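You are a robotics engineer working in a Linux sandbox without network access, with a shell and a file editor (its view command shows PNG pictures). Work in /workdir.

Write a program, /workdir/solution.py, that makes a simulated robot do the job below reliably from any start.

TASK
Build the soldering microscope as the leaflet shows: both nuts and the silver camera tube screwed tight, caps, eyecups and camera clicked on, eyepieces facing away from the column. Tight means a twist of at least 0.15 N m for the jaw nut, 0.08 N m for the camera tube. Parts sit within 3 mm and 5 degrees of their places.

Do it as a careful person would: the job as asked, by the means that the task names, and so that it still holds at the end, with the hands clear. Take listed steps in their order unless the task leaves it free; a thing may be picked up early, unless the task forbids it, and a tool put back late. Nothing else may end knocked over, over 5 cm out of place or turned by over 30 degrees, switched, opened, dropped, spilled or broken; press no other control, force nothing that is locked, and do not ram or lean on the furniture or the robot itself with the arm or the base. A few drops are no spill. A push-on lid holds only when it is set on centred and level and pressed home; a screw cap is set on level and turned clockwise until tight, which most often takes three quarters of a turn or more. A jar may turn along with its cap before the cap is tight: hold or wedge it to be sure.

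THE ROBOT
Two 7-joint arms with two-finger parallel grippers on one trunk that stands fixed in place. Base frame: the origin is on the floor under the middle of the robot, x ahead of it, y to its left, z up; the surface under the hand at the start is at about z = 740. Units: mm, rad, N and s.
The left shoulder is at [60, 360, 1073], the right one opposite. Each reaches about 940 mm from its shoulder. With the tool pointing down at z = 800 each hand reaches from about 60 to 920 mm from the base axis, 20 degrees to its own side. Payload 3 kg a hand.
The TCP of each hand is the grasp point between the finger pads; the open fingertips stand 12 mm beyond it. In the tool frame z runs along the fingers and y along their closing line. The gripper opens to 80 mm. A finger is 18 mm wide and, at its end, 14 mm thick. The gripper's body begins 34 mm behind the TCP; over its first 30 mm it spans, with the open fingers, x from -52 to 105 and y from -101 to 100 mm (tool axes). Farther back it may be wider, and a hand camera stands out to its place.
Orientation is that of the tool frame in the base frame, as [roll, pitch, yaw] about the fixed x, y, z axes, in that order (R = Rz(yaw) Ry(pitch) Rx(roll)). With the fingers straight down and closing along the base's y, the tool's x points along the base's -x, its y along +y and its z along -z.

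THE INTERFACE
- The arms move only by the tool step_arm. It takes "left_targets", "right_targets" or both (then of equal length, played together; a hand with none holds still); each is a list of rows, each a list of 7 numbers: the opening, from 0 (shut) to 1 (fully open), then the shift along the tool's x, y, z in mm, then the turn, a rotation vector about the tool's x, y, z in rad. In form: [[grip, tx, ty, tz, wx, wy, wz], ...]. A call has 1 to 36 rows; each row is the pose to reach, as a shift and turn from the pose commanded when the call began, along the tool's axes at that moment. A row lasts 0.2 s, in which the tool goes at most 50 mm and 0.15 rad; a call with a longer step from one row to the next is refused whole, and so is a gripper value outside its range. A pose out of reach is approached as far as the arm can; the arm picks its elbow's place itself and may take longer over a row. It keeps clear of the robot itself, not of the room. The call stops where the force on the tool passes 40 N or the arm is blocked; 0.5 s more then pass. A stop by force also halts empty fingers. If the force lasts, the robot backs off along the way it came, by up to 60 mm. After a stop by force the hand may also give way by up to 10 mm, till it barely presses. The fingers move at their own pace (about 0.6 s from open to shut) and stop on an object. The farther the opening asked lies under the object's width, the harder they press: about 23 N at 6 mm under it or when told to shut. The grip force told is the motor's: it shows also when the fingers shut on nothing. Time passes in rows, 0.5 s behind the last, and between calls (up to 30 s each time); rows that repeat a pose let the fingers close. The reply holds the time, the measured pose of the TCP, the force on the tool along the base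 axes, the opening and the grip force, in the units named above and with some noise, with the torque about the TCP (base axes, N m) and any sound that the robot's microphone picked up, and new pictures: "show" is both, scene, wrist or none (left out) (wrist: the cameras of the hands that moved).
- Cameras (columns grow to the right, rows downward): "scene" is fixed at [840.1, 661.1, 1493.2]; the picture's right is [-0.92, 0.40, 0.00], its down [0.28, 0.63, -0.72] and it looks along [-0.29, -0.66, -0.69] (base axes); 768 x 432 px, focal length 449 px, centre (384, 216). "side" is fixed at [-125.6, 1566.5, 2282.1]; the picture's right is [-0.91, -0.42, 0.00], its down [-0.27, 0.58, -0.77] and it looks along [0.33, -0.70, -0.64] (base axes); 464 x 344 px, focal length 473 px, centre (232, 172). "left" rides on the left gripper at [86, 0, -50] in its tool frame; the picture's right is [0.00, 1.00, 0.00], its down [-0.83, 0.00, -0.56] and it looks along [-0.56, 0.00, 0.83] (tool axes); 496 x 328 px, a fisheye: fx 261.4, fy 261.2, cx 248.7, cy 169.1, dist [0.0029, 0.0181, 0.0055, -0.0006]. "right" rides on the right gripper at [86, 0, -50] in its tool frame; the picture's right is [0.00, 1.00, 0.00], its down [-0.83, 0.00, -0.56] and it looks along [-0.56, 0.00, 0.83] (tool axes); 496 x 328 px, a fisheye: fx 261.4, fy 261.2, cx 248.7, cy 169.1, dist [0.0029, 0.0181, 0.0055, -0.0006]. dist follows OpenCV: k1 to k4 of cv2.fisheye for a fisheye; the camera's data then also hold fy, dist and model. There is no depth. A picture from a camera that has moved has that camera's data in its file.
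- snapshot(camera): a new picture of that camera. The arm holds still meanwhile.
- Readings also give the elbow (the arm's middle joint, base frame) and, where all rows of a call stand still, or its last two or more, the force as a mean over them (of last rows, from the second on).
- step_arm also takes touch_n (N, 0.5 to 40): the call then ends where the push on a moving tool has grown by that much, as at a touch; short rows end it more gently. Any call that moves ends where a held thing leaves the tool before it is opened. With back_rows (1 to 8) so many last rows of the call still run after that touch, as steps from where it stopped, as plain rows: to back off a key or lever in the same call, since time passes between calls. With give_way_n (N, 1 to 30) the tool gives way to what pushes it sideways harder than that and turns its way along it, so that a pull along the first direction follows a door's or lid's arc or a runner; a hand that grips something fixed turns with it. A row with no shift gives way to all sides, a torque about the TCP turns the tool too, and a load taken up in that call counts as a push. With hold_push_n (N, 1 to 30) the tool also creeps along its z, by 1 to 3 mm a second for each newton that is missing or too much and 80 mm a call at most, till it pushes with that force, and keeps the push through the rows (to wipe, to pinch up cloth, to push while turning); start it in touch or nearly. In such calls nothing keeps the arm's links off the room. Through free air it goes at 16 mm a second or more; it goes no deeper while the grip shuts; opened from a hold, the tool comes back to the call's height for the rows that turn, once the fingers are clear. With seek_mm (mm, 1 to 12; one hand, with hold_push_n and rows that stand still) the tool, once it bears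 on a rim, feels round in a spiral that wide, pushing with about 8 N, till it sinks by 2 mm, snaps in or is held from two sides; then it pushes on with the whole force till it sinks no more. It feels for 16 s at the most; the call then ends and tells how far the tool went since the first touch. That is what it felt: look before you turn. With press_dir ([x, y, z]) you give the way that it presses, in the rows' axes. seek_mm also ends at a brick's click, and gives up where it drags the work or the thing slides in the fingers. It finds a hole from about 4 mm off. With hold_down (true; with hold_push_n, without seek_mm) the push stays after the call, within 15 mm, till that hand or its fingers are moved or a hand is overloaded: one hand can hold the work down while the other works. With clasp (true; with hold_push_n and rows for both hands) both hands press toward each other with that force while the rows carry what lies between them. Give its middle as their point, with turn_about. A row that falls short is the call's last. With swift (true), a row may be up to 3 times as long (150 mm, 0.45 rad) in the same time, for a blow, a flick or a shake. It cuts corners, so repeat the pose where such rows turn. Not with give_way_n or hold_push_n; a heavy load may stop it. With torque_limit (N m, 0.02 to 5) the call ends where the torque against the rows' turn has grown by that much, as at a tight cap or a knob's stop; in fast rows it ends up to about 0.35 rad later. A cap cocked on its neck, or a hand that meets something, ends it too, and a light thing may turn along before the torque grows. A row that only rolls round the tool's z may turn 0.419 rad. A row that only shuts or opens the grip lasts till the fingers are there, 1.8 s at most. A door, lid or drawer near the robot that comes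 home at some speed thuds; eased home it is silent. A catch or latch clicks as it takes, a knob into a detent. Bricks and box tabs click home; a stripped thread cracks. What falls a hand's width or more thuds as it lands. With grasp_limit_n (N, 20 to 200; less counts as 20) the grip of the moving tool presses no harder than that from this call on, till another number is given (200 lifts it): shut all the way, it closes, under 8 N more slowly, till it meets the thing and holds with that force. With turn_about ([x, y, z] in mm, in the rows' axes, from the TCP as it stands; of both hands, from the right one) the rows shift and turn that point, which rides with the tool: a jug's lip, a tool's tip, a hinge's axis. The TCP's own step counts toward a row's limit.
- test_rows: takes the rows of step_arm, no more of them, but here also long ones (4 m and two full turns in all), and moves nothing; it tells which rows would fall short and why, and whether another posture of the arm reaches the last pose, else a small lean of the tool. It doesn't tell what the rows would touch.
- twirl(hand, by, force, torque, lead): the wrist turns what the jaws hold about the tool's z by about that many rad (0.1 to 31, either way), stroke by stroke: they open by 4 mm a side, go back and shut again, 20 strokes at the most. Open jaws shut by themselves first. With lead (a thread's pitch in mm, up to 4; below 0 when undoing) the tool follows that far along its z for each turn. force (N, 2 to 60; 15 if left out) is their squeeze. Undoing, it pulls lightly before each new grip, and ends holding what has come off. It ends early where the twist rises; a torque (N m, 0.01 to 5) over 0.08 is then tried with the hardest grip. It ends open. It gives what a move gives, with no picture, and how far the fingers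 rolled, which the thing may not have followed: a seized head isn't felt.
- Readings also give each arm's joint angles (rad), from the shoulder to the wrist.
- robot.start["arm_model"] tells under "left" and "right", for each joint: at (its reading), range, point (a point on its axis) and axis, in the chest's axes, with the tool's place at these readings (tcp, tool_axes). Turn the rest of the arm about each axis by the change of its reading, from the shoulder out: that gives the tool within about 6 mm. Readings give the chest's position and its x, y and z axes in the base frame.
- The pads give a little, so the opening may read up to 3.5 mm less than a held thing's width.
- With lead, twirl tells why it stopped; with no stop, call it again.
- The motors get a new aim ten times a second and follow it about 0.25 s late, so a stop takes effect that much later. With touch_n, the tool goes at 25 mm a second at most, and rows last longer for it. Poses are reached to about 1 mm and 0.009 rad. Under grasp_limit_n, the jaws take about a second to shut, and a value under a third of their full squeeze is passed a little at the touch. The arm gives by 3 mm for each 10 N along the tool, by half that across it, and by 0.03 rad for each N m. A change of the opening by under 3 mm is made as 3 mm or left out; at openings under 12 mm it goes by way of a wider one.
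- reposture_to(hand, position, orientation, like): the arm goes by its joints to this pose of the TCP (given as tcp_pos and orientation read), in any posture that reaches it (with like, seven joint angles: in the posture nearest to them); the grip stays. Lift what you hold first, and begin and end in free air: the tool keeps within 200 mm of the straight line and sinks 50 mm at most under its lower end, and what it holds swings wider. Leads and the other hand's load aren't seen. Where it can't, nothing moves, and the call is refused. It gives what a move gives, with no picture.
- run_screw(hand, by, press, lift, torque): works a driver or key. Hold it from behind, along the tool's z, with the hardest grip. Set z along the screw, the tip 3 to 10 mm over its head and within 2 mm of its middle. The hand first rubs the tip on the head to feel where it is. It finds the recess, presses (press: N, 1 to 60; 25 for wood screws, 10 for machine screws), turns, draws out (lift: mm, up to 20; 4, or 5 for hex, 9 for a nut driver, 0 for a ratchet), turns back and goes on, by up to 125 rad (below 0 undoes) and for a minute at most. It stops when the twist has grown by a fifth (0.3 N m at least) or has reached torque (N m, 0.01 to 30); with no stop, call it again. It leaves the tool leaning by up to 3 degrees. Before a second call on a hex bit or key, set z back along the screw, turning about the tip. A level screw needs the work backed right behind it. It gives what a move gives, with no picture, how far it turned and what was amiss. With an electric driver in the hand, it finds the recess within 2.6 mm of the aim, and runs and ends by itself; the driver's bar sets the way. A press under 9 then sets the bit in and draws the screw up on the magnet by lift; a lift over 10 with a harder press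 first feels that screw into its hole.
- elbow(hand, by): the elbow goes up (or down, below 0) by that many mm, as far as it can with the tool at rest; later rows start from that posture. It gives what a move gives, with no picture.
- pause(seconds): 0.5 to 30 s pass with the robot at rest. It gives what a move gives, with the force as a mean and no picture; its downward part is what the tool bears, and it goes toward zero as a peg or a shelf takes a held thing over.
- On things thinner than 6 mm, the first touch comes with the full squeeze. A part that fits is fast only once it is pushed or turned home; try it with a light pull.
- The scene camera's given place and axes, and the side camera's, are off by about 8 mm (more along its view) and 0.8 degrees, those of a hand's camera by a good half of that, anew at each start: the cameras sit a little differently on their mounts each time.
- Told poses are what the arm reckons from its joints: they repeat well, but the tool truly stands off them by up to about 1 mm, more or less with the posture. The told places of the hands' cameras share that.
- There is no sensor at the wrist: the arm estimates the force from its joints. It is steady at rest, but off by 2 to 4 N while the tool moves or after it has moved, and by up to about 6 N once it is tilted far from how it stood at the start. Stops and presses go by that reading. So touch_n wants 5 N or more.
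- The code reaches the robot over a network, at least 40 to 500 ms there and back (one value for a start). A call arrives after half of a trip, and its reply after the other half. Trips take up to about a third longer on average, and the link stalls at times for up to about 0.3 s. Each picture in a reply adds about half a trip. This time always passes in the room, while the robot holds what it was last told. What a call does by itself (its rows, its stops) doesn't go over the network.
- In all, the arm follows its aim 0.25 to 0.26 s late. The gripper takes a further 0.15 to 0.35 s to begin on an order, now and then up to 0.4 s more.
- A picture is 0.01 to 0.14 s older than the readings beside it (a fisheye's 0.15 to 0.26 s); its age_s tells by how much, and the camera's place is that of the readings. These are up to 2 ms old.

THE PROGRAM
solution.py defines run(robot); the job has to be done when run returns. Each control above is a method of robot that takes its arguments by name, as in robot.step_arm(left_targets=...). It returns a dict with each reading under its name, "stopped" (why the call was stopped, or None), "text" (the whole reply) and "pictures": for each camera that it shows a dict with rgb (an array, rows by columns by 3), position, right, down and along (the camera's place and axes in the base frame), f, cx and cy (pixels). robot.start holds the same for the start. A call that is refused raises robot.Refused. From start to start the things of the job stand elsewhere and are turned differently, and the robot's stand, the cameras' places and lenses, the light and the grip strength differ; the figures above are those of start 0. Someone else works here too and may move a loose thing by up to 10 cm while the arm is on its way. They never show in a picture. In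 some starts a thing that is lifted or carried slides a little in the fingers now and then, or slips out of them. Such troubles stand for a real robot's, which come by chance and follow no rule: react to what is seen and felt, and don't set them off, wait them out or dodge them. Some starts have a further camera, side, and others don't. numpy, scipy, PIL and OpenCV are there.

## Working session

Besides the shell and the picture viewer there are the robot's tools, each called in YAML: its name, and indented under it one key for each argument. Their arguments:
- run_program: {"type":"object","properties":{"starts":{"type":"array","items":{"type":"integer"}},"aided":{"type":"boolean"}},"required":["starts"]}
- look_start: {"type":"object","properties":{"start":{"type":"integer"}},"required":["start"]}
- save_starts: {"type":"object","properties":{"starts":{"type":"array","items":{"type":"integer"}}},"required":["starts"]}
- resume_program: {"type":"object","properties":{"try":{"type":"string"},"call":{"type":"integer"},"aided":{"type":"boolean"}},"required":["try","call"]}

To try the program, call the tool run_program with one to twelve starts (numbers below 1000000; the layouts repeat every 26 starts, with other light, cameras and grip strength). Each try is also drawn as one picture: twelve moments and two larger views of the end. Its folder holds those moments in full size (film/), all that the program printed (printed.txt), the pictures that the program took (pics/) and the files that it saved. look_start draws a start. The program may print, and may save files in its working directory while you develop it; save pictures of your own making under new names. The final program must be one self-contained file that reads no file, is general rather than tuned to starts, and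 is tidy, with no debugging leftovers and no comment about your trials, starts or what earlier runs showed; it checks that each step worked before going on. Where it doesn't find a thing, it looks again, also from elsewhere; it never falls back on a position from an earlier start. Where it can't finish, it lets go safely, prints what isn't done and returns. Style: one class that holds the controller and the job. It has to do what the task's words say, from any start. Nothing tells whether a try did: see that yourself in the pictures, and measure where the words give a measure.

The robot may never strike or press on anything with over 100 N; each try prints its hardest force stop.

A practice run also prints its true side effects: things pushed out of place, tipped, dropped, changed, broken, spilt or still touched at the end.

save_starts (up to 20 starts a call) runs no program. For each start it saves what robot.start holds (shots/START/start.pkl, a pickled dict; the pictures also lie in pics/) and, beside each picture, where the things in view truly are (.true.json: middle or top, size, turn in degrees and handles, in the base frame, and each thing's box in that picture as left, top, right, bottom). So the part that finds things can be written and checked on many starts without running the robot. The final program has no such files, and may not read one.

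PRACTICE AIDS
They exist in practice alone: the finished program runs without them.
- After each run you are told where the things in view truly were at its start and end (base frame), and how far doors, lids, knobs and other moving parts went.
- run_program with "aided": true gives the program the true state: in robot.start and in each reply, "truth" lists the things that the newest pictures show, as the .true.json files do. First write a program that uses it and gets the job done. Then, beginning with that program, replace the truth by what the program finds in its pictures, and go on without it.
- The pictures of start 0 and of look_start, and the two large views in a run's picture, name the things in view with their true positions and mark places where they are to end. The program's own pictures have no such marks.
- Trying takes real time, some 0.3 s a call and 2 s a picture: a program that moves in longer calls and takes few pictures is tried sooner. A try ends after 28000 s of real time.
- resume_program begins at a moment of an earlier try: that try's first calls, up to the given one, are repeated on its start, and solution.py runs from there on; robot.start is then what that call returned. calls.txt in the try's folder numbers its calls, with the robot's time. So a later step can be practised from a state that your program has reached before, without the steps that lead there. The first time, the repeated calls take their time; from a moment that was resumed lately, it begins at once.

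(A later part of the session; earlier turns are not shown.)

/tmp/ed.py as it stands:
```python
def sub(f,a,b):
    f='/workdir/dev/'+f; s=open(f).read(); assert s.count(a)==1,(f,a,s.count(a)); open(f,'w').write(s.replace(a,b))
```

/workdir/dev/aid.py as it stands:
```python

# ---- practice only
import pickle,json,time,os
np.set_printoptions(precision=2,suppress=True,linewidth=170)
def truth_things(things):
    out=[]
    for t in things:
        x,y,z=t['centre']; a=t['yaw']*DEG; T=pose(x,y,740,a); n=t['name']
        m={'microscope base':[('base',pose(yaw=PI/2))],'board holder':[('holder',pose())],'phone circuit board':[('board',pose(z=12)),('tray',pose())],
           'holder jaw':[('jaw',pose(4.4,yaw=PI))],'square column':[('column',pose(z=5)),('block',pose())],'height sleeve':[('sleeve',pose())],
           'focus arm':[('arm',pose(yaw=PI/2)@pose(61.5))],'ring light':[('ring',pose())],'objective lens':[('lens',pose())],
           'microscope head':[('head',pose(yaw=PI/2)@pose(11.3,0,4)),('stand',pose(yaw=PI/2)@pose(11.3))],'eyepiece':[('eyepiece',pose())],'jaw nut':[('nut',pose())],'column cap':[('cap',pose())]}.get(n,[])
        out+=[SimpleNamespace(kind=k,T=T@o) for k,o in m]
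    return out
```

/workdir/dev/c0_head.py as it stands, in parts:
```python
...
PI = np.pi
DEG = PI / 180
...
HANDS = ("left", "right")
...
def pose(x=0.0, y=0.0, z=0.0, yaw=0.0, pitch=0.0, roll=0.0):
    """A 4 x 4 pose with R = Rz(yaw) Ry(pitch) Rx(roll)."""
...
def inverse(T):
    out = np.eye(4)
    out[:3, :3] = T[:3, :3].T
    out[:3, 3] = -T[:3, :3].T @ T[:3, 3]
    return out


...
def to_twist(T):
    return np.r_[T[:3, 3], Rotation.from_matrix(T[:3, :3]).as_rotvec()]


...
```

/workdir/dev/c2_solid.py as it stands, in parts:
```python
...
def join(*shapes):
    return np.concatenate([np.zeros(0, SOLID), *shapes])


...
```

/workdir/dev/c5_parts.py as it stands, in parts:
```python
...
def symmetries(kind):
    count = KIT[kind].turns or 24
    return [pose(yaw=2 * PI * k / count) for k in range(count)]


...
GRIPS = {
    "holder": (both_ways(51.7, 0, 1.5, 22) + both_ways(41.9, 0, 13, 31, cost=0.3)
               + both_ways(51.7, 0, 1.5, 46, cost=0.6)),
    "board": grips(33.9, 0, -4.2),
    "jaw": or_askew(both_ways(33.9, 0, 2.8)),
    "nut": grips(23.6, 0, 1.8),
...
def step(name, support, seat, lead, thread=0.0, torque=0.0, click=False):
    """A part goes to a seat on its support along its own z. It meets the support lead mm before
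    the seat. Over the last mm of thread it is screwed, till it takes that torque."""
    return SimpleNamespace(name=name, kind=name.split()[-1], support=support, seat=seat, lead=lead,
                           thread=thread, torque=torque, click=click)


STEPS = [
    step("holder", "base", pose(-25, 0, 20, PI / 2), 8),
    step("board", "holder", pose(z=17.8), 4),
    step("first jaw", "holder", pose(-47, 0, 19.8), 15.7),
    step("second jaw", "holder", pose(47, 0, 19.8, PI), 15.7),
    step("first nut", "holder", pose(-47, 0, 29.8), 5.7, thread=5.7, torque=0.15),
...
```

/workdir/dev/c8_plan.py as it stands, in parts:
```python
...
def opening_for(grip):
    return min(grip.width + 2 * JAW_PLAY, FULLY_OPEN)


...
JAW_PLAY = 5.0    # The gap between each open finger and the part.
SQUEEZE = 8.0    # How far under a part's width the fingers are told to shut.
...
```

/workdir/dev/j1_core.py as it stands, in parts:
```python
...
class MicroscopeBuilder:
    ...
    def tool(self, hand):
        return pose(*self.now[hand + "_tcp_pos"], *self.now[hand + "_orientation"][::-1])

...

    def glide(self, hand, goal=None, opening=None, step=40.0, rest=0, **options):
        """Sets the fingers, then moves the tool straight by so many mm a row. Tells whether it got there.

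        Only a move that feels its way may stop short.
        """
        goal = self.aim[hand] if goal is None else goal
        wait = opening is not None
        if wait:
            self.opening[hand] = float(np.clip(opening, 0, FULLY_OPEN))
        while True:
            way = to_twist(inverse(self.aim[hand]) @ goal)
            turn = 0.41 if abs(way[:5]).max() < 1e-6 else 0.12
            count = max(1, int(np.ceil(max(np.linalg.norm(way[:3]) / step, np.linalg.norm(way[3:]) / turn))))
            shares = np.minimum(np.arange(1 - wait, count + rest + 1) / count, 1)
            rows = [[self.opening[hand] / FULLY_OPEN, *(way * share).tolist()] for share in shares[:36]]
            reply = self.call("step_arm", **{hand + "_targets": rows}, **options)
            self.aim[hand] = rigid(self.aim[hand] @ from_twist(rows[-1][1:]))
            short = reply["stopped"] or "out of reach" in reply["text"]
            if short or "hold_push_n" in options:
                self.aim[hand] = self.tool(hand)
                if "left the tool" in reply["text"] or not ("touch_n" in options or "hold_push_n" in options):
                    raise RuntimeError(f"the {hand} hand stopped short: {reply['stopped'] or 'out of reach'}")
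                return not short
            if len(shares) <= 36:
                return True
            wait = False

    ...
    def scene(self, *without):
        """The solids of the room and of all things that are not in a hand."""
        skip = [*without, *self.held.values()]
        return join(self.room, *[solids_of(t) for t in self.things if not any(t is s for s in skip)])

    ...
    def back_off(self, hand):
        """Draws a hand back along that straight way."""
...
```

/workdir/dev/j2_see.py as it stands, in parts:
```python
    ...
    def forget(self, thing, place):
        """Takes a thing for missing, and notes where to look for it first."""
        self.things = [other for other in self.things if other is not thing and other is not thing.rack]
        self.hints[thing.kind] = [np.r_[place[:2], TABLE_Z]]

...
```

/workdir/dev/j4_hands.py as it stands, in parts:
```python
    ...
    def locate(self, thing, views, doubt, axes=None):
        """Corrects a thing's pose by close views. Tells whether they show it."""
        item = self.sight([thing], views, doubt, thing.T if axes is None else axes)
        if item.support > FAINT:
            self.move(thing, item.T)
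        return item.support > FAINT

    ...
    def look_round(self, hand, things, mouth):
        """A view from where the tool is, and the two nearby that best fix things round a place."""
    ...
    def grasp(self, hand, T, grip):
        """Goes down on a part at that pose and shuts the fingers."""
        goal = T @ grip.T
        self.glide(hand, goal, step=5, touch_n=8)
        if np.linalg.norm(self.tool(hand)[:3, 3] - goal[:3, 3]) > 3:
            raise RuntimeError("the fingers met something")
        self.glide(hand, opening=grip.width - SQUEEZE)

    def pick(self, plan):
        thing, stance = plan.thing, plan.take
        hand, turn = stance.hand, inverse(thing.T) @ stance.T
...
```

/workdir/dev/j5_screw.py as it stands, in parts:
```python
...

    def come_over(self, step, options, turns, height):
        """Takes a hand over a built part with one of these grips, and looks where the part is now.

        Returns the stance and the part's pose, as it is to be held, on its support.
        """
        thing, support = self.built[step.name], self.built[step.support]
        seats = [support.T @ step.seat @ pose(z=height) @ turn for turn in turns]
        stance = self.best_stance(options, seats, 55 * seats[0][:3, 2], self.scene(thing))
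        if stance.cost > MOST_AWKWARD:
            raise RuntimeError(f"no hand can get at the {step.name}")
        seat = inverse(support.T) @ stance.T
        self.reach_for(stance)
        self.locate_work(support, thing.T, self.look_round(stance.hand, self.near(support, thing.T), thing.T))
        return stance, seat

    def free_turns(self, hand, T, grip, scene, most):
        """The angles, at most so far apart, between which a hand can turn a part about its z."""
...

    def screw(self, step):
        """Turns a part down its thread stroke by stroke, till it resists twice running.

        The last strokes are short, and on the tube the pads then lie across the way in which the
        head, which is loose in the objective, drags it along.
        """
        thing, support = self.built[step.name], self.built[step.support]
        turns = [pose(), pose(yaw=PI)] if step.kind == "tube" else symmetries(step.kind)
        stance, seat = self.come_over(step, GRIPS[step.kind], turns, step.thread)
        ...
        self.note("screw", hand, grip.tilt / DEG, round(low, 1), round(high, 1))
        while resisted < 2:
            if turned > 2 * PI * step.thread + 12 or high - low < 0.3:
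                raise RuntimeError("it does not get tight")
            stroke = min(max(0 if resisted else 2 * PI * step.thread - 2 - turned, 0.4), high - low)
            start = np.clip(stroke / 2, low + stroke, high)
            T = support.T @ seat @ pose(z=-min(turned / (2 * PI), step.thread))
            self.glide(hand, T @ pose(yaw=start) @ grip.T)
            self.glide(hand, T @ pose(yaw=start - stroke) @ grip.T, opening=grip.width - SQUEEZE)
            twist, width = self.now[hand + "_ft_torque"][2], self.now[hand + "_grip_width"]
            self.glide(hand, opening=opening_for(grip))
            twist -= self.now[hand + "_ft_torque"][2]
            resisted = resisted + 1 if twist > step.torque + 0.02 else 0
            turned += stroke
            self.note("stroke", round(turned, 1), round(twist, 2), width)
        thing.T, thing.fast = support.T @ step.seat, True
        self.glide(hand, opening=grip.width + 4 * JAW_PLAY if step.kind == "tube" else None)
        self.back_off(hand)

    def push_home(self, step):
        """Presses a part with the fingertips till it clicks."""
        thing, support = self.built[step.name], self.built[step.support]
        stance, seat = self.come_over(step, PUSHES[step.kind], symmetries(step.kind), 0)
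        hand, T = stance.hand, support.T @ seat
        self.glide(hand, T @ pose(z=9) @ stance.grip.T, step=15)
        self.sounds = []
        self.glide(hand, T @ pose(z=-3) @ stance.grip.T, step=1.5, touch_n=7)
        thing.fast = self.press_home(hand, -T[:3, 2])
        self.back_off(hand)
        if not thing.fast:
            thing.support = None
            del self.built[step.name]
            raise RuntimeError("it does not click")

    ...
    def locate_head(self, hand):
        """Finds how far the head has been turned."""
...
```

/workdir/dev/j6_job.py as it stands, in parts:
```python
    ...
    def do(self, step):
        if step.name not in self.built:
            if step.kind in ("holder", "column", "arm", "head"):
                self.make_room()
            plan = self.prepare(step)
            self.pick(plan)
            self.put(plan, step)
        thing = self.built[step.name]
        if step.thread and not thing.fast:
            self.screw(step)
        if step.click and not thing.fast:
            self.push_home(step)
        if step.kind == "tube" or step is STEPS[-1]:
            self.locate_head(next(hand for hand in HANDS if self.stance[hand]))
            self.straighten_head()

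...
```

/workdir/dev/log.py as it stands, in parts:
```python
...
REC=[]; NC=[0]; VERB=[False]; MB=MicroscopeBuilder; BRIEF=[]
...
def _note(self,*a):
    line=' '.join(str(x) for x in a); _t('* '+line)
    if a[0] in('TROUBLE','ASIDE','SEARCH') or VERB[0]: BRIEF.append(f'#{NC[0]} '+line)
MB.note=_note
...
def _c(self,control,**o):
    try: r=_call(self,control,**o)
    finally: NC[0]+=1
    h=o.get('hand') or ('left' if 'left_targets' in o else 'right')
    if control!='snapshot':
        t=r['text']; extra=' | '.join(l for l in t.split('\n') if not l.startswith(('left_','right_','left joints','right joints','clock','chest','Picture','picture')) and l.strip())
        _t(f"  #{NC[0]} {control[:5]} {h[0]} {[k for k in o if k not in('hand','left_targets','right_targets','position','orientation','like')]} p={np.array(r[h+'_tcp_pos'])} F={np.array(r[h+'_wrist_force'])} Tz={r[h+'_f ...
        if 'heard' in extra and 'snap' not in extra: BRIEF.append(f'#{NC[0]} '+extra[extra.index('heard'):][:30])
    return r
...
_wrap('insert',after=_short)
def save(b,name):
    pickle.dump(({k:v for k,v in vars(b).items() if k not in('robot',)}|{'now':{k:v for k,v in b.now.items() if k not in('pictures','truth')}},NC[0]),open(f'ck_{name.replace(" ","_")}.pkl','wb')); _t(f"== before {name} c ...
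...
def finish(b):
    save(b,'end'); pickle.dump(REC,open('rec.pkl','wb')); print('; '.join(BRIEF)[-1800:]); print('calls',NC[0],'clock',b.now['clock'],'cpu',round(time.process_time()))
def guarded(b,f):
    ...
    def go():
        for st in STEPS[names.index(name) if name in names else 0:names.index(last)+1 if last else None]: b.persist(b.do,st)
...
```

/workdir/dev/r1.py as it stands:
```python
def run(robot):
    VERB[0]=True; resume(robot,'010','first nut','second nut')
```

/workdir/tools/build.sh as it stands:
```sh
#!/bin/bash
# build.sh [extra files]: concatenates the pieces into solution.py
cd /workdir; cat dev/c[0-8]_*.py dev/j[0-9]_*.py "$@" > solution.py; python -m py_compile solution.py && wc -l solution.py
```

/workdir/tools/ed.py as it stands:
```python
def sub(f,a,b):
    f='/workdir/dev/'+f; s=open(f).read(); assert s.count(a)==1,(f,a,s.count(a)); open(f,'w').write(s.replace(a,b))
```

```bash
cd /workdir; sed -i "s#f='/workdir/dev/'+f;#f='/workdir/dev/'+f+('' if f.endswith('.py') else '.py');#" tools/ed.py; python /tmp/e.py; cat > /tmp/e.py <<'E'
exec(open('tools/ed.py').read())
sub('log','''    h=o.get('hand')''','''    if 'truth' in r and r['pictures']: TR.append((NC[0],r['truth'],[(t.kind,t.T.copy(),next((h for h in HANDS if self.held[h] is t),None),getattr(t,'in_hand',None)) for t in self.things],{h:self.tool(h) for h in HANDS}))
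    h=o.get('hand')''')
sub('log','REC=[];','REC=[]; TR=[];')
sub('log',"pickle.dump(REC,open('rec.pkl','wb'));","pickle.dump(REC,open('rec.pkl','wb')); pickle.dump(TR,open('truth.pkl','wb'));")
sub('log','''def save(b,name):''','''_gauge=MB.gauge
def _g(self,hand,views):
    t=self.held[hand]; a=t.in_hand.copy(); _gauge(self,hand,views); d=to_twist(t.in_hand@inverse(a))
    if np.linalg.norm(d[:3])>1 or np.linalg.norm(d[3:])>0.03: BRIEF.append(f'#{NC[0]} slid {t.kind} {(d*[1,1,1,57,57,57]).round(0).astype(int)[[0,2,4]]}')
MB.gauge=_g
def save(b,name):''')
E
python /tmp/e.py; tools/build.sh dev/aid.py dev/log.py dev/r1.py
```

```text
2078 solution.py
```

resume_program:
  try: "010_start0"
  call: 137
  aided: true

```text
start 0: the program ran to its end; ended at 976 s after 316 calls; force stops 0; side effects: none; picture: runs/026_start0/film.png
truly, at the start (base frame, mm): microscope base middle [581.0, -29.0, 775.0], turned -87.0 degrees; board holder middle [540.0, 263.0, 758.0], turned 55.0 degrees; phone circuit board middle [411.0, 151.0, 754.0], turned -99.0 degrees; holder jaw middle [541.0, 398.0, 745.0], turned 149.0 degrees; holder jaw middle [562.0, 145.0, 745.0], turned -2.0 degrees; square column middle [672.0, 153.0, 845.0], turned -84.0 degrees; height sleeve middle [376.0, -44.0, 775.0], turned -113.0 degrees; focus arm middle [817.0, 225.0, 769.0], turned 118.0 degrees; ring light middle [663.0, -347.0, 758.0], turned -34.0 degrees; objective lens middle [523.0, -427.0, 754.0], turned -87.0 degrees; microscope head middle [659.0, -211.0, 806.0], turned -75.0 degrees; eyepiece middle [780.0, 29.0, 763.0], turned -21.0 degrees; eyepiece middle [407.0, -263.0, 763.0], turned -179.0 degrees; jaw nut middle [565.0, -313.0, 747.0], turned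 55.0 degrees; jaw nut middle [456.0, -268.0, 747.0], turned -110.0 degrees; column cap middle [493.0, 129.0, 748.0], turned 97.0 degrees
truly, at the end (base frame, mm): microscope base middle [581.0, -30.0, 775.0], turned -87.0 degrees; board holder middle [556.0, -32.0, 778.0], turned -87.0 degrees; phone circuit board middle [557.0, -32.0, 780.0], turned -87.0 degrees; holder jaw middle [559.0, -75.0, 785.0], turned -88.0 degrees; holder jaw middle [555.0, 11.0, 785.0], turned 93.0 degrees; square column middle [672.0, 153.0, 845.0], turned -84.0 degrees; height sleeve middle [376.0, -44.0, 775.0], turned -113.0 degrees; focus arm middle [817.0, 225.0, 769.0], turned 118.0 degrees; ring light middle [663.0, -347.0, 758.0], turned -34.0 degrees; objective lens middle [523.0, -427.0, 754.0], turned -87.0 degrees; microscope head middle [659.0, -211.0, 806.0], turned -75.0 degrees; eyepiece middle [780.0, 29.0, 763.0], turned -21.0 degrees; eyepiece middle [407.0, -263.0, 763.0], turned -179.0 degrees; jaw nut middle [554.0, 15.0, 797.0], turned -119.0 degrees; jaw nut middle [558.0, -78.0, 797.0], turned 37.0 degrees; column cap middle [493.0, 129.0, 748.0], turned 97.0 degrees
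.4; #249 stroke 37.4 0.02 22.8; #252 stroke 37.8 0.11 23.4; #255 stroke 38.2 0.15 23.4; #258 stroke 38.6 0.04 23.1; #261 stroke 39.0 0.02 23.1; #264 stroke 39.4 0.06 23.1; #267 stroke 39.8 0.06 23.1; #270 stroke 40.2 0.13 23.4; #273 stroke 40.6 0.09 23.1; #276 stroke 41.0 0.05 23.1; #279 stroke 41.4 0.16 23.4; #282 stroke 41.8 0.18 23.4; #285 stroke 42.2 0.14 23.1; #288 stroke 42.6 0.21 23.1; #291 stroke 43.0 0.01 23.1; #294 stroke 43.4 0.22 22.8; #297 stroke 43.8 0.12 22.8; #300 stroke 44.2 0.05 22.8; #303 stroke 44.6 0.24 22.8; #306 stroke 45.0 0.16 22.8; #309 stroke 45.4 0.17 22.8; #312 stroke 45.8 0.26 22.8; #315 stroke 46.2 0.11 22.8; #318 stroke 46.6 0.25 22.8; #321 stroke 47.0 0.04 22.8; #324 stroke 47.4 0.07 22.8; #327 stroke 47.8 0.2 22.8; #330 stroke 48.2 0.18 22.8; #333 pick nut [ 564.34 -313.81  739.58] right -15 [ 0.   0.  15.8] 0.0 1.0 0.2; #352 inserted True [-0.03 -0.02  5.97 -0.11 -0.03  0.16] []; #359 off second nut [ 0.13  0.63 -0.24 -0.21 -0.    0.  ]; #366 screw right 0.0 -1.8 1.0; #369 stroke 2.8 0.04 22.8; #372 stroke 5.6 0.04 23.4; #375 stroke 8.4 0.0 23.1; #378 stroke 11.2 -0.05 22.8; #381 stroke 14.0 0.02 23.4; #384 stroke 16.8 0.12 22.8; #387 stroke 19.6 0.0 22.8; #390 stroke 22.4 0.1 23.4; #393 stroke 25.2 0.0 22.8; #396 stroke 28.0 -0.05 23.1; #399 stroke 30.8 -0.08 23.4; #402 stroke 33.6 0.17 22.8; #405 stroke 34.0 -0.01 22.8; #408 stroke 34.4 0.02 23.1; #411 stroke 34.8 -0.03 23.4; #414 stroke 35.2 -0.02 22.8; #417 stroke 35.6 0.0 22.8; #420 stroke 36.0 -0.03 23.1; #423 stroke 36.4 0.02 23.4; #426 stroke 36.8 0.01 22.8; #429 stroke 37.2 0.11 22.8; #432 stroke 37.6 0.04 22.8; #435 stroke 38.0 0.09 23.4; #438 stroke 38.4 -0.09 23.4; #441 stroke 38.8 0.16 23.1; #444 stroke 39.2 0.14 23.1; #447 stroke 39.6 0.19 23.4; #450 stroke 40.0 0.18 23.4
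calls 453 clock 975.6 cpu 22
```

```bash
cd /workdir; grep -E "^\*|^  \[" runs/026_start0/trace.txt | cut -c1-150 | head -40; grep -A40 "stroke 36.2" runs/026_start0/trace.txt | cut -c1-130 | head -60;  grep -B10 -A6 "stroke 48.2" runs/026_start0/trace.txt | cut -c1-130
```

```text
* pick nut [ 455.67 -268.77  740.16] right 15 [ 0.   0.  15.8] 0.0 0.7 0.2
  [0] pick nut sup 0.63 seen 50 move [-0.19  0.25  0.06 -0.    0.    0.  ] err [0.47 0.36 0.62]
  [1] pick nut sup 0.66 seen 113 move [-0.04  0.06  0.15 -0.   -0.    0.  ] err [0.38 0.29 0.46]
  [2] gauge nut sup 0.68 seen 62 move [-0.06  0.14 -0.06 -0.04 -0.12 -0.01] err [0.18 0.25 0.18]
  [3] gauge nut sup 0.69 seen 62 move [-0.37  0.13 -0.07 -0.04 -0.44 -0.01] err [0.54 0.25 0.49]
  [4] gauge nut sup 0.68 seen 62 move [-0.39  0.13 -0.04 -0.04 -0.57 -0.01] err [0.56 0.25 0.51]
  [5] gauge nut sup 0.60 seen 178 move [-0.11  0.11 -0.03 -0.03 -0.15 -0.01] err [0.17 0.21 0.17]
  [6] gauge nut sup 0.61 seen 178 move [-0.58  0.11  0.17 -0.02 -0.6  -0.01] err [0.39 0.21 0.35]
  [7] gauge nut sup 0.61 seen 178 move [-0.6   0.11  0.19 -0.02 -0.65 -0.01] err [0.4  0.21 0.35]
  [8] locate_work base+holder+board+jaw sup 0.38 seen 1227 move [ 0.38  0.35 -0.38  0.06  0.   -0.05] err [0.26 0.26 0.25]
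  [9] insert holder sup 0.51 seen 464 move [-0.19  0.06  0.07 -0.04  0.1   0.08] err [0.25 0.26 0.22]
  [10] gauge nut sup 0.66 seen 61 move [-0.04  0.04 -0.01 -0.   -0.01 -0.  ] err [0.18 0.25 0.18]
  [11] gauge nut sup 0.67 seen 61 move [-0.33  0.04  0.12 -0.   -0.2  -0.  ] err [0.55 0.25 0.5 ]
  [12] gauge nut sup 0.67 seen 61 move [-0.35  0.04  0.13 -0.   -0.23 -0.  ] err [0.57 0.25 0.52]
* inserted True [-0.05 -0.26  5.73  0.12 -0.01  0.09] []
  [13] locate_work base+holder+board+jaw sup 0.42 seen 1267 move [-0.09 -0.52  0.16  0.08  0.07 -0.09] err [0.26 0.26 0.25]
  [14] put nut sup 0.65 seen 144 move [ 0.15  0.12  0.02  0.08 -0.26  0.  ] err [0.29 0.3  0.43]
* off first nut [ 0.15  0.12  0.02  0.08 -0.26  0.  ]
  [15] locate_work base+holder+board+nut+jaw sup 0.37 seen 1470 move [ 0.2  -0.01 -0.13  0.1  -0.01  0.11] err [0.25 0.25 0.25]
* screw right 0.0 -0.3 1.7
* stroke 2.0 -0.01 23.4
* stroke 4.0 -0.03 23.1
* stroke 6.0 0.06 22.8
* stroke 8.0 -0.03 22.8
* stroke 10.0 0.08 23.4
* stroke 12.0 0.03 23.4
* stroke 14.0 0.03 23.1
* stroke 16.0 -0.08 22.8
* stroke 18.0 -0.08 22.8
* stroke 20.0 0.02 22.8
* stroke 22.0 0.0 23.1
* stroke 24.0 -0.06 23.4
* stroke 26.0 -0.05 23.1
* stroke 28.0 -0.08 22.8
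* stroke 30.0 0.06 22.8
* stroke 32.0 -0.04 23.1
* stroke 33.8 -0.02 23.1
* stroke 34.2 -0.01 22.8
* stroke 34.6 0.0 22.8
* stroke 35.0 -0.02 23.1
* stroke 36.2 -0.01 22.8
  #241 step_ r [] p=[557.6 -78.6 803.4] F=[ 1.1  0.5 -0.6] Tz=-0.09 w=33.9 g=0.1 t=564.3 
  #242 step_ r [] p=[557.7 -78.7 803.3] F=[ 1.3  0.4 -0.5] Tz=-0.08 w=23.1 g=22.8 t=566.0 
  #243 step_ r [] p=[557.7 -78.7 803.3] F=[ 1.4  0.5 -1.4] Tz=-0.07 w=33.9 g=0.1 t=567.4 
* stroke 36.6 -0.01 23.1
  #244 step_ r [] p=[557.9 -79.1 803.2] F=[ 0.8  0.8 -0.9] Tz=0.04 w=33.9 g=0.1 t=568.5 
  #245 step_ r [] p=[557.9 -78.9 803.3] F=[ 1.6  0.8 -0.8] Tz=0.01 w=23.4 g=22.6 t=570.2 
  #246 step_ r [] p=[557.9 -78.9 803.2] F=[ 1.2  0.6 -0.8] Tz=0.06 w=33.3 g=0.1 t=571.9 
* stroke 37.0 -0.05 23.4
  #247 step_ r [] p=[558.3 -79.  803.5] F=[-0.7 -0.5  0. ] Tz=-0.05 w=33.3 g=0.1 t=572.9 
  #248 step_ r [] p=[557.8 -78.6 803.2] F=[ 0.8 -0.2 -1.9] Tz=0.09 w=22.8 g=22.2 t=575.3 
  #249 step_ r [] p=[557.9 -78.6 803.2] F=[ 0.3 -1.1 -2. ] Tz=0.07 w=33.9 g=0.0 t=576.7 
* stroke 37.4 0.02 22.8
  #250 step_ r [] p=[557.8 -78.5 803.4] F=[ 1.  -0.1 -1.5] Tz=0.03 w=33.9 g=0.0 t=578.0 
  #251 step_ r [] p=[557.7 -78.5 803.4] F=[ 0.8  0.6 -0.5] Tz=0.06 w=23.4 g=22.7 t=579.7 
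  #252 step_ r [] p=[557.8 -78.5 803.5] F=[ 1.1  0.6 -1. ] Tz=-0.05 w=33.3 g=0.0 t=581.3 
* stroke 37.8 0.11 23.4
  #253 step_ r [] p=[558.5 -79.  803.7] F=[ 0.5  0.2 -0.3] Tz=-0.1 w=33.3 g=0.0 t=582.4 
  #254 step_ r [] p=[557.9 -78.8 803.4] F=[-0.5  0.4 -0.1] Tz=0.13 w=23.4 g=23.1 t=584.6 
  #255 step_ r [] p=[557.9 -78.8 803.5] F=[ 1.7  0.1 -0.2] Tz=-0.02 w=33.3 g=0.1 t=586.2 
* stroke 38.2 0.15 23.4
  #256 step_ r [] p=[558.1 -78.9 803.5] F=[ 1.7 -1.4 -0.3] Tz=-0.03 w=33.3 g=0.1 t=587.3 
  #257 step_ r [] p=[558.1 -78.8 803.5] F=[-0.6 -0.7 -0.7] Tz=-0.07 w=23.1 g=23.1 t=589.5 
  #258 step_ r [] p=[558.1 -78.9 803.5] F=[ 0.2 -0.3 -0.6] Tz=-0.11 w=33.3 g=0.2 t=591.1 
* stroke 38.6 0.04 23.1
  #259 step_ r [] p=[557.9 -78.5 803.5] F=[0.5 0.5 0.7] Tz=-0.1 w=33.3 g=0.0 t=592.2 
  #260 step_ r [] p=[558.1 -78.9 803.6] F=[1.3 0.8 0.8] Tz=0.05 w=23.1 g=23.1 t=594.5 
  #261 step_ r [] p=[558.1 -79.  803.5] F=[0.8 0.3 0.3] Tz=0.03 w=33.3 g=0.1 t=596.1 
* stroke 39.0 0.02 23.1
  #262 step_ r [] p=[557.8 -78.1 803.8] F=[ 1.  -0.5 -1.1] Tz=0.01 w=33.3 g=0.0 t=597.2 
  #263 step_ r [] p=[557.6 -78.6 803.4] F=[0.1 0.6 0.1] Tz=-0.06 w=23.1 g=23.3 t=599.3 
  #264 step_ r [] p=[557.6 -78.7 803.4] F=[ 1.2  0.6 -0.5] Tz=-0.12 w=33.3 g=0.1 t=600.9 
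* stroke 39.4 0.06 23.1
  #265 step_ r [] p=[557.7 -79.1 803.4] F=[ 1.1  0.4 -1.8] Tz=0.1 w=33.3 g=0.0 t=602.1 
  #266 step_ r [] p=[557.8 -78.9 803.2] F=[ 1.7 -0.2 -1.8] Tz=0.02 w=23.1 g=23.0 t=604.4 
  #267 step_ r [] p=[557.8 -78.9 803.2] F=[ 0.6  0.2 -1.7] Tz=-0.04 w=33.3 g=0.0 t=606.0 
* stroke 39.8 0.06 23.1
  #268 step_ r [] p=[557.6 -78.3 803.4] F=[ 0.8  0.4 -0.6] Tz=0.01 w=33.3 g=0.1 t=607.1 
  #269 step_ r [] p=[557.8 -78.9 803.3] F=[ 0.9  1.4 -2.2] Tz=0.14 w=23.4 g=19.0 t=608.8 
  #270 step_ r [] p=[557.8 -79.  803.3] F=[ 0.9 -0.2 -2.2] Tz=0.01 w=33.3 g=0.1 t=610.3 
* stroke 40.2 0.13 23.4
  #323 step_ r [] p=[557.7 -78.9 803.1] F=[-0.5  1.3  0.9] Tz=0.09 w=22.8 g=21.3 t=691.9 
  #324 step_ r [] p=[557.9 -78.8 803.1] F=[ 1.1  0.8 -0.1] Tz=0.02 w=33.9 g=0.1 t=693.5 
* stroke 47.4 0.07 22.8
  #325 step_ r [] p=[557.9 -78.4 803.4] F=[ 1.6  0.8 -0.2] Tz=-0.03 w=33.9 g=0.0 t=694.5 
  #326 step_ r [] p=[557.9 -78.8 803.2] F=[0.4 0.8 0.5] Tz=0.22 w=22.8 g=20.2 t=696.6 
  #327 step_ r [] p=[557.9 -78.8 803.2] F=[0.2 0.4 0.1] Tz=0.02 w=33.9 g=0.1 t=698.2 
* stroke 47.8 0.2 22.8
  #328 step_ r [] p=[557.9 -78.7 803.2] F=[ 0.5 -0.8 -0.9] Tz=-0.02 w=33.9 g=0.0 t=699.3 
  #329 step_ r [] p=[557.9 -78.8 803.2] F=[ 3.7 -0.4 -0.5] Tz=0.13 w=22.8 g=22.3 t=700.7 
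  #330 step_ r [] p=[557.9 -78.8 803.2] F=[ 1.5 -0.4 -0.5] Tz=-0.05 w=33.9 g=0.0 t=702.3 
* stroke 48.2 0.18 22.8
  #331 step_ r [] p=[557.9 -78.8 803.2] F=[ 1.6 -0.6 -0.5] Tz=-0.05 w=33.9 g=0.0 t=703.4 
  #332 step_ r [] p=[558.  -78.9 818.5] F=[ 0.7 -0.7 -1.2] Tz=-0.03 w=33.9 g=0.0 t=704.9 
  #333 step_ r [] p=[557.9 -78.7 864.2] F=[ 0.2 -0.5 -0.9] Tz=-0.05 w=33.9 g=0.1 t=706.1 
== before second nut call 333 clock 706.1 cpu 13
* pick nut [ 564.34 -313.81  739.58] right -15 [ 0.   0.  15.8] 0.0 1.0 0.2
  #334 repos r [] p=[ 564.3 -314.3  990.2] F=[0.2 0.9 0.4] Tz=-0.01 w=33.9 g=0.0 t=711.8 
```

```bash
cd /workdir; cat > /tmp/e.py <<'E'
exec(open('tools/ed.py').read())
sub('j1_core','''    def glide(self, hand, goal=None, opening=None, step=40.0, rest=0, **options):''','''    def glide(self, hand, goal=None, opening=None, step=40.0, rest=0, **options):''')
sub('j1_core','''            turn = 0.41 if abs(way[:5]).max() < 1e-6 else 0.12
''','''            turn = 0.06 if "torque_limit" in options else 0.41 if abs(way[:5]).max() < 1e-6 else 0.12
''')
sub('j1_core','''not ("touch_n" in options or "hold_push_n" in options):''','''not options.keys() & {"touch_n", "hold_push_n", "torque_limit"}:''')
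sub('j5_screw','''            self.glide(hand, T @ pose(yaw=start - stroke) @ grip.T, opening=grip.width - SQUEEZE)
''','''            self.glide(hand, opening=grip.width - SQUEEZE)
            limit = {"torque_limit": step.torque + 0.06} if stroke < 0.5 else {}
            free = self.glide(hand, T @ pose(yaw=start - stroke) @ grip.T, **limit)
''')
sub('j5_screw','''resisted = resisted + 1 if twist > step.torque + 0.02 else 0''','''resisted += twist > step.torque + 0.02 and turned > 46''')
sub('j5_screw','''round(twist, 2), width)''','''round(twist, 2), free)''')
sub('r1',"'second nut'","'first nut'")
E
python /tmp/e.py; tools/build.sh dev/aid.py dev/log.py dev/r1.py
```

```text
2080 solution.py
```

resume_program:
  try: "010_start0"
  call: 137

```text
start 0: the program ran to its end; ended at 3343 s after 1739 calls; force stops 0; side effects: none; picture: runs/027_start0/film.png
truly, at the start (base frame, mm): microscope base middle [581.0, -29.0, 775.0], turned -87.0 degrees; board holder middle [540.0, 263.0, 758.0], turned 55.0 degrees; phone circuit board middle [411.0, 151.0, 754.0], turned -99.0 degrees; holder jaw middle [541.0, 398.0, 745.0], turned 149.0 degrees; holder jaw middle [562.0, 145.0, 745.0], turned -2.0 degrees; square column middle [672.0, 153.0, 845.0], turned -84.0 degrees; height sleeve middle [376.0, -44.0, 775.0], turned -113.0 degrees; focus arm middle [817.0, 225.0, 769.0], turned 118.0 degrees; ring light middle [663.0, -347.0, 758.0], turned -34.0 degrees; objective lens middle [523.0, -427.0, 754.0], turned -87.0 degrees; microscope head middle [659.0, -211.0, 806.0], turned -75.0 degrees; eyepiece middle [780.0, 29.0, 763.0], turned -21.0 degrees; eyepiece middle [407.0, -263.0, 763.0], turned -179.0 degrees; jaw nut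 middle [565.0, -313.0, 747.0], turned 55.0 degrees; jaw nut middle [456.0, -268.0, 747.0], turned -110.0 degrees; column cap middle [493.0, 129.0, 748.0], turned 97.0 degrees
truly, at the end (base frame, mm): microscope base middle [581.0, -32.0, 775.0], turned -87.0 degrees; board holder middle [556.0, -33.0, 778.0], turned -87.0 degrees; phone circuit board middle [556.0, -33.0, 780.0], turned -86.0 degrees; holder jaw middle [559.0, -77.0, 785.0], turned -87.0 degrees; holder jaw middle [553.0, 10.0, 785.0], turned 93.0 degrees; square column middle [672.0, 153.0, 845.0], turned -84.0 degrees; height sleeve middle [376.0, -44.0, 775.0], turned -113.0 degrees; focus arm middle [817.0, 225.0, 769.0], turned 118.0 degrees; ring light middle [663.0, -347.0, 758.0], turned -34.0 degrees; objective lens middle [523.0, -427.0, 754.0], turned -87.0 degrees; microscope head middle [659.0, -211.0, 806.0], turned -75.0 degrees; eyepiece middle [780.0, 29.0, 763.0], turned -21.0 degrees; eyepiece middle [407.0, -263.0, 763.0], turned -179.0 degrees; jaw nut middle [565.0, -313.0, 747.0], turned 55.0 degrees; jaw nut middle [559.0, -80.0, 797.0], turned 24.0 degrees; column cap middle [493.0, 129.0, 748.0], turned 97.0 degrees
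2068, in guarded
    try: f()
         ~^^
  File "solution.py", line 2077, in go
    for st in STEPS[names.index(name) if name in names else 0:names.index(last)+1 if last else None]: b.persist(b.do,st)
                                                                                                      ~~~~~~~~~^^^^^^^^^
  File "solution.py", line 2034, in new
    r=old(self,*a,**k)
  File "solution.py", line 1926, in persist
    return action(*arguments)
  File "solution.py", line 1956, in do
    self.screw(step)
    ~~~~~~~~~~^^^^^^
  File "solution.py", line 1812, in screw
    raise RuntimeError("it does not get tight")
RuntimeError: it does not get tight
 14.4 0.0 True; #1648 stroke 15.3 0.03 True; #1652 stroke 16.2 0.06 True; #1656 stroke 17.1 0.06 True; #1660 stroke 18.0 0.02 True; #1664 stroke 18.9 0.02 True; #1668 stroke 19.8 0.11 True; #1672 stroke 20.7 0.05 True; #1676 stroke 21.6 0.02 True; #1680 stroke 22.5 -0.01 True; #1684 stroke 23.4 -0.01 True; #1688 stroke 24.3 0.07 True; #1692 stroke 25.2 0.0 True; #1696 stroke 26.1 -0.11 True; #1700 stroke 27.0 0.08 True; #1704 stroke 27.9 0.07 True; #1708 stroke 28.8 0.09 True; #1712 stroke 29.7 0.0 True; #1716 stroke 30.6 0.03 True; #1720 stroke 31.5 0.02 True; #1724 stroke 32.4 0.05 True; #1728 stroke 33.3 0.09 True; #1732 stroke 33.8 -0.08 True; #1736 stroke 34.2 -0.24 False; #1740 stroke 34.6 -0.15 False; #1744 stroke 35.0 -0.09 False; #1748 stroke 35.4 -0.18 False; #1752 stroke 35.8 -0.06 False; #1756 stroke 36.2 0.01 False; #1760 stroke 36.6 -0.16 False; #1764 stroke 37.0 -0.24 False; #1768 stroke 37.4 -0.07 False; #1772 stroke 37.8 0.02 False; #1776 stroke 38.2 -0.01 False; #1780 stroke 38.6 0.01 False; #1784 stroke 39.0 -0.16 False; #1788 stroke 39.4 -0.04 False; #1792 stroke 39.8 -0.02 False; #1796 stroke 40.2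 -0.08 False; #1800 stroke 40.6 -0.04 False; #1804 stroke 41.0 -0.12 False; #1808 stroke 41.4 -0.16 False; #1812 stroke 41.8 -0.12 False; #1816 stroke 42.2 -0.13 False; #1820 stroke 42.6 -0.22 False; #1824 stroke 43.0 -0.15 False; #1828 stroke 43.4 -0.19 False; #1832 stroke 43.8 -0.15 False; #1836 stroke 44.2 -0.14 False; #1840 stroke 44.6 0.1 True; #1844 stroke 45.0 -0.16 False; #1848 stroke 45.4 -0.02 False; #1852 stroke 45.8 -0.1 False; #1856 stroke 46.2 -0.12 False; #1860 stroke 46.6 -0.03 False; #1864 stroke 47.0 -0.06 False; #1868 stroke 47.4 -0.04 False; #1872 stroke 47.8 -0.14 False; #1876 stroke 48.2 -0.04 False; #1876 TROUBLE it does not get tight
calls 1876 clock 3342.4 cpu 38
```

```bash
cd /workdir; grep -E "^\* (stroke|screw|TROU)" runs/027_start0/trace.txt | cut -c3- | sed 's/stroke //; s/True/T/; s/False/STOP/' | head -125 | tr '\n' ';'; echo; grep -A22 "stroke 38.6" runs/027_start0/trace.txt | cut -c1-260 | head -24; grep -h twirl runs/011_start0/trace.txt runs/010_start0/trace.txt | cut -c1-420
```

```text
screw right 0.0 -0.3 1.7;2.0 0.01 T;4.0 -0.01 T;6.0 -0.02 T;8.0 0.02 T;10.0 0.03 T;12.0 0.01 T;14.0 -0.05 T;16.0 0.01 T;18.0 0.15 T;20.0 -0.02 T;22.0 0.03 T;24.0 -0.02 T;26.0 0.0 T;28.0 0.04 T;30.0 -0.01 T;32.0 0.08 T;33.8 -0.01 T;34.2 0.18 T;34.6 -0.01 T;35.0 -0.03 T;35.4 -0.03 T;35.8 -0.01 T;36.2 -0.03 T;36.6 -0.03 T;37.0 0.06 T;37.4 0.02 STOP;37.8 -0.05 STOP;38.2 -0.01 STOP;38.6 -0.08 STOP;39.0 -0.14 STOP;39.4 -0.29 STOP;39.8 0.01 STOP;40.2 -0.18 STOP;40.6 -0.18 STOP;41.0 -0.07 STOP;41.4 -0.09 STOP;41.8 -0.13 STOP;42.2 -0.14 STOP;42.6 -0.16 STOP;43.0 -0.19 STOP;43.4 -0.04 STOP;43.8 -0.12 STOP;44.2 -0.08 STOP;44.6 -0.06 STOP;45.0 -0.1 STOP;45.4 0.0 STOP;45.8 -0.05 STOP;46.2 0.02 STOP;46.6 -0.07 STOP;47.0 -0.15 STOP;47.4 -0.07 STOP;47.8 -0.02 STOP;48.2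 -0.07 STOP;TROUBLE it does not get tight;screw right 0.0 -0.3 0.7;1.0 0.17 T;2.0 0.11 T;3.0 -0.03 T;4.0 0.07 T;5.0 0.15 T;6.0 0.07 T;7.0 0.12 T;8.0 -0.05 T;9.0 0.09 T;10.0 -0.08 T;11.0 0.15 T;12.0 0.12 T;13.0 0.11 T;14.0 0.1 T;15.0 0.01 T;16.0 0.18 T;17.0 0.1 T;18.0 0.2 T;19.0 -0.05 T;20.0 -0.01 T;21.0 0.16 T;22.0 0.11 T;23.0 0.23 T;24.0 0.11 T;25.0 0.27 T;26.0 0.2 T;27.0 0.29 T;28.0 0.22 T;29.0 0.05 T;30.0 0.24 T;31.0 0.25 T;32.0 0.25 T;33.0 0.25 T;33.8 0.14 T;34.2 0.05 STOP;34.6 -0.08 STOP;35.0 -0.03 STOP;35.4 -0.05 STOP;35.8 -0.06 STOP;36.2 -0.13 STOP;36.6 -0.06 STOP;37.0 -0.03 STOP;37.4 -0.1 STOP;37.8 -0.05 STOP;38.2 -0.07 STOP;38.6 -0.15 STOP;39.0 -0.06 STOP;39.4 -0.03 STOP;39.8 -0.1 STOP;40.2 -0.08 STOP;40.6 0.01 STOP;41.0 -0.02 STOP;41.4 -0.08 STOP;41.8 -0.01 STOP;42.2 -0.01 STOP;42.6 -0.06 STOP;43.0 -0.02 STOP;43.4 -0.07 STOP;43.8 0.0 STOP;44.2 -0.02 STOP;44.6 -0.02 STOP;45.0 -0.01 STOP;45.4 -0.03 STOP;45.8 -0.01 STOP;46.2 -0.07 STOP;46.6 0.02 STOP;47.0 -0.05 STOP;47.4 0.01 STOP;47.8 -0.04 STOP;
* stroke 38.6 -0.08 False
  #288 step_ r [] p=[557.5 -78.3 803.8] F=[ 0.4  0.  -0.3] Tz=-0.01 w=33.9 g=0.1 t=635.8 
  #289 step_ r [] p=[557.7 -78.7 803.7] F=[ 0.5 -0.1  0.1] Tz=-0.07 w=22.8 g=22.7 t=637.5 
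  #290 step_ r ['torque_limit'] p=[557.8 -78.8 803.7] F=[ 1.7  0.3 -0.2] Tz=-0.13 w=22.8 g=23.2 t=638.9 stopped in row 3 (right hand): the torque grew by the amount asked; the commanded pose is now the measured one
  #291 step_ r [] p=[557.7 -78.8 803.7] F=[ 0.2 -0.4 -0.2] Tz=0.01 w=33.9 g=0.1 t=640.6 
* stroke 39.0 -0.14 False
  #292 step_ r [] p=[557.5 -78.3 803.8] F=[ 1.4 -0.6 -1.3] Tz=-0.03 w=33.9 g=0.0 t=641.6 
  #293 step_ r [] p=[557.6 -78.7 803.8] F=[-0.2 -1.3 -0.1] Tz=0.01 w=22.8 g=22.8 t=643.3 
  #294 step_ r ['torque_limit'] p=[558.1 -78.5 803.6] F=[ 1.1  1.1 -0.9] Tz=-0.21 w=22.8 g=22.5 t=644.8 stopped in row 4 (right hand): the torque grew by the amount asked; the commanded pose is now the measured one
  #295 step_ r [] p=[557.8 -78.5 803.5] F=[ 1.2 -0.7 -0.7] Tz=0.08 w=33.9 g=0.0 t=646.2 
* stroke 39.4 -0.29 False
  #296 step_ r [] p=[557.2 -78.4 803.8] F=[ 1.  -0.2 -1.5] Tz=0.02 w=33.9 g=0.0 t=647.2 
  #297 step_ r [] p=[557.1 -78.2 803.6] F=[ 0.5 -0.4 -1.1] Tz=0.1 w=22.8 g=22.6 t=648.9 
  #298 step_ r ['torque_limit'] p=[557.  -78.1 803.5] F=[0.1 0.1 0.6] Tz=-0.02 w=22.8 g=22.5 t=650.3 stopped in row 3 (right hand): the torque grew by the amount asked; the commanded pose is now the measured one
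  #299 step_ r [] p=[557.  -78.2 803.5] F=[ 0.3 -0.4  0.5] Tz=-0.03 w=33.9 g=0.0 t=652.0 
* stroke 39.8 0.01 False
  #300 step_ r [] p=[557.2 -79.4 803.5] F=[ 0.8 -0.1 -0.9] Tz=-0.02 w=33.9 g=0.1 t=653.0 
  #301 step_ r [] p=[557.2 -78.8 803.5] F=[-0.1 -1.9  1.4] Tz=-0.02 w=22.8 g=22.6 t=655.0 
  #302 step_ r ['torque_limit'] p=[557.3 -78.7 803.5] F=[ 4.6  0.8 -1. ] Tz=-0.17 w=22.8 g=22.4 t=656.4 stopped in row 3 (right hand): the torque grew by the amount asked; the commanded pose is now the measured one
  #303 step_ r [] p=[557.1 -78.7 803.4] F=[ 2.3  0.4 -1. ] Tz=0.01 w=33.9 g=0.1 t=657.8 
* stroke 40.2 -0.18 False
  #304 step_ r [] p=[557.3 -78.7 803.6] F=[ 0.8  0.5 -0.7] Tz=-0.05 w=33.9 g=0.0 t=659.0 
  #305 step_ r [] p=[557.2 -78.8 803.5] F=[0.  0.  0.4] Tz=-0.1 w=22.8 g=22.8 t=660.7 
--
  #153 twirl l ['by', 'force', 'torque', 'lead'] p=[557.8 -77.2 808.1] F=[ 1.6  0.  -0.5] Tz=-0.13 w=37.2 t=384.0 fingers rolled: 10.001 | strokes: 4
  #154 twirl l ['by', 'force', 'torque', 'lead'] p=[557.9 -77.2 807.4] F=[ 0.7  0.  -0.3] Tz=-0.09 w=36.0 t=424.0 fingers rolled: 10.001 | strokes: 4
  #155 twirl l ['by', 'force', 'torque', 'lead'] p=[558.1 -76.8 806.2] F=[ 1.3 -0.9 -0.8] Tz=-0.04 w=36.9 t=472.8 fingers rolled: 10.001 | strokes: 5
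  #153 twirl r ['by', 'force', 'torque', 'lead'] p=[555.1 -77.3 814.4] F=[-0.9 -0.3  0. ] Tz=0.06 w=36.6 t=398.8 fingers rolled: 13.998 | strokes: 5
  #172 twirl r ['by', 'force', 'torque', 'lead'] p=[550.6  15.1 814. ] F=[ 0.6 -1.1  1. ] Tz=0.1 w=36.0 t=489.9 fingers rolled: 13.998 | strokes: 6
```

```bash
cd /workdir; cat > /tmp/e.py <<'E'
exec(open('tools/ed.py').read())
s=open('dev/j5_screw.py').read()
a=s.index('    def screw(self, step):'); b=s.index('    def push_home(self, step):')
s=s[:a]+'''    def stroke(self, step, hand, grip, T, start, angle, **options):
        """Grips a part at that pose, turns it clockwise and lets go. Tells whether it turned freely."""
        self.glide(hand, T @ pose(yaw=start) @ grip.T)
        self.glide(hand, opening=grip.width - SQUEEZE)
        if self.now[hand + "_grip_width"] < grip.width - 4:
            self.forget(self.built.pop(step.name), T[:3, 3])
            raise RuntimeError("it has come off its stud")
        free = self.glide(hand, T @ pose(yaw=start - angle) @ grip.T, **options)
        twist = self.now[hand + "_ft_torque"][2]
        self.glide(hand, opening=opening_for(grip))
        self.note("stroke", round(angle, 1), free, round(twist - self.now[hand + "_ft_torque"][2], 2))
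        return free

    def screw(self, step):
        """Turns a part down its thread stroke by stroke, till it takes its torque twice running.

        The last strokes are short, and on the tube the pads then lie across the way in which the
        head, which is loose in the objective, drags it along. The arm springs back from a stop,
        so a plain stroke comes last.
        """
        thing, support = self.built[step.name], self.built[step.support]
        height = np.clip(self.offset(step)[2], 0, step.thread)
        height = step.thread if height > step.thread - 1.5 else height
        turns = [pose(), pose(yaw=PI)] if step.kind == "tube" else symmetries(step.kind)
        stance, seat = self.come_over(step, GRIPS[step.kind], turns, height)
        hand, grip, T = stance.hand, stance.grip, support.T @ seat
        self.glide(hand, T @ pose(z=20) @ grip.T)
        self.glide(hand, T @ grip.T, step=5, touch_n=8)
        low, high = self.free_turns(hand, T, grip, self.scene(thing), 2.8)
        if high - low < 0.3:
            raise RuntimeError("there is no room to turn it")
        self.note("screw", hand, grip.tilt / DEG, round(low, 1), round(high, 1), height)
        left, stops = 2 * PI * height, 0
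        while stops < 3 and left > -12:
            angle = min(max(left - 1.5, 0.4), high - low)
            limit = {"torque_limit": step.torque + (0.06 if left > -6 else 0.03)} if left < 1.9 and stops < 2 else {}
            T = support.T @ seat @ pose(z=max(left, 0) / (2 * PI) - height)
            free = self.stroke(step, hand, grip, T, np.clip(angle / 2, low + angle, high), angle, **limit)
            stops = 0 if free and stops < 2 else stops + 1
            left -= angle
        self.note("SCREWED", step.name, stops, round(left, 1))
        thing.T, thing.fast = support.T @ step.seat, stops == 3
        self.glide(hand, opening=grip.width + 4 * JAW_PLAY if step.kind == "tube" else None)
        self.back_off(hand)
        if step.kind == "tube":
            self.locate_head(hand)
        if not thing.fast:
            self.locate(thing, self.look_round(hand, [thing], thing.T), [1, 1, 3, 0.01, 0.01, 1e-4])
            raise RuntimeError("it does not get tight")

'''+s[b:]
s=s.replace('''    def come_over(self''','''    def offset(self, step):
        """The shift and turn by which a built part is off its seat."""
        return to_twist(inverse(self.built[step.support].T @ step.seat) @ self.built[step.name].T)

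    def come_over(self''')
open('dev/j5_screw.py','w').write(s)
sub('j6_job','''        if step.kind == "tube" or step is STEPS[-1]:
            self.locate_head(next(hand for hand in HANDS if self.stance[hand]))
''','''        if step is STEPS[-1]:
            self.locate_head(next(hand for hand in HANDS if self.stance[hand]))
        if step.kind == "tube" or step is STEPS[-1]:
''')
sub('log',"('TROUBLE','ASIDE','SEARCH')","('TROUBLE','ASIDE','SEARCH','SCREWED')")
sub('log',"print('; '.join(BRIEF)[-1800:])","open('brief.txt','w').write('; '.join(BRIEF)); print('; '.join(BRIEF)[-500:])")
E
python /tmp/e.py; tools/build.sh dev/aid.py dev/log.py; free -m; df -h /workdir | tail -1; du -sh runs
```

```text
2094 solution.py
               total        used        free      shared  buff/cache   available
Mem:            3984         336        3683          13         177        3648
Swap:              0           0           0
/dev/vda        252G  2.6G   79G   4% /
638M	runs
```

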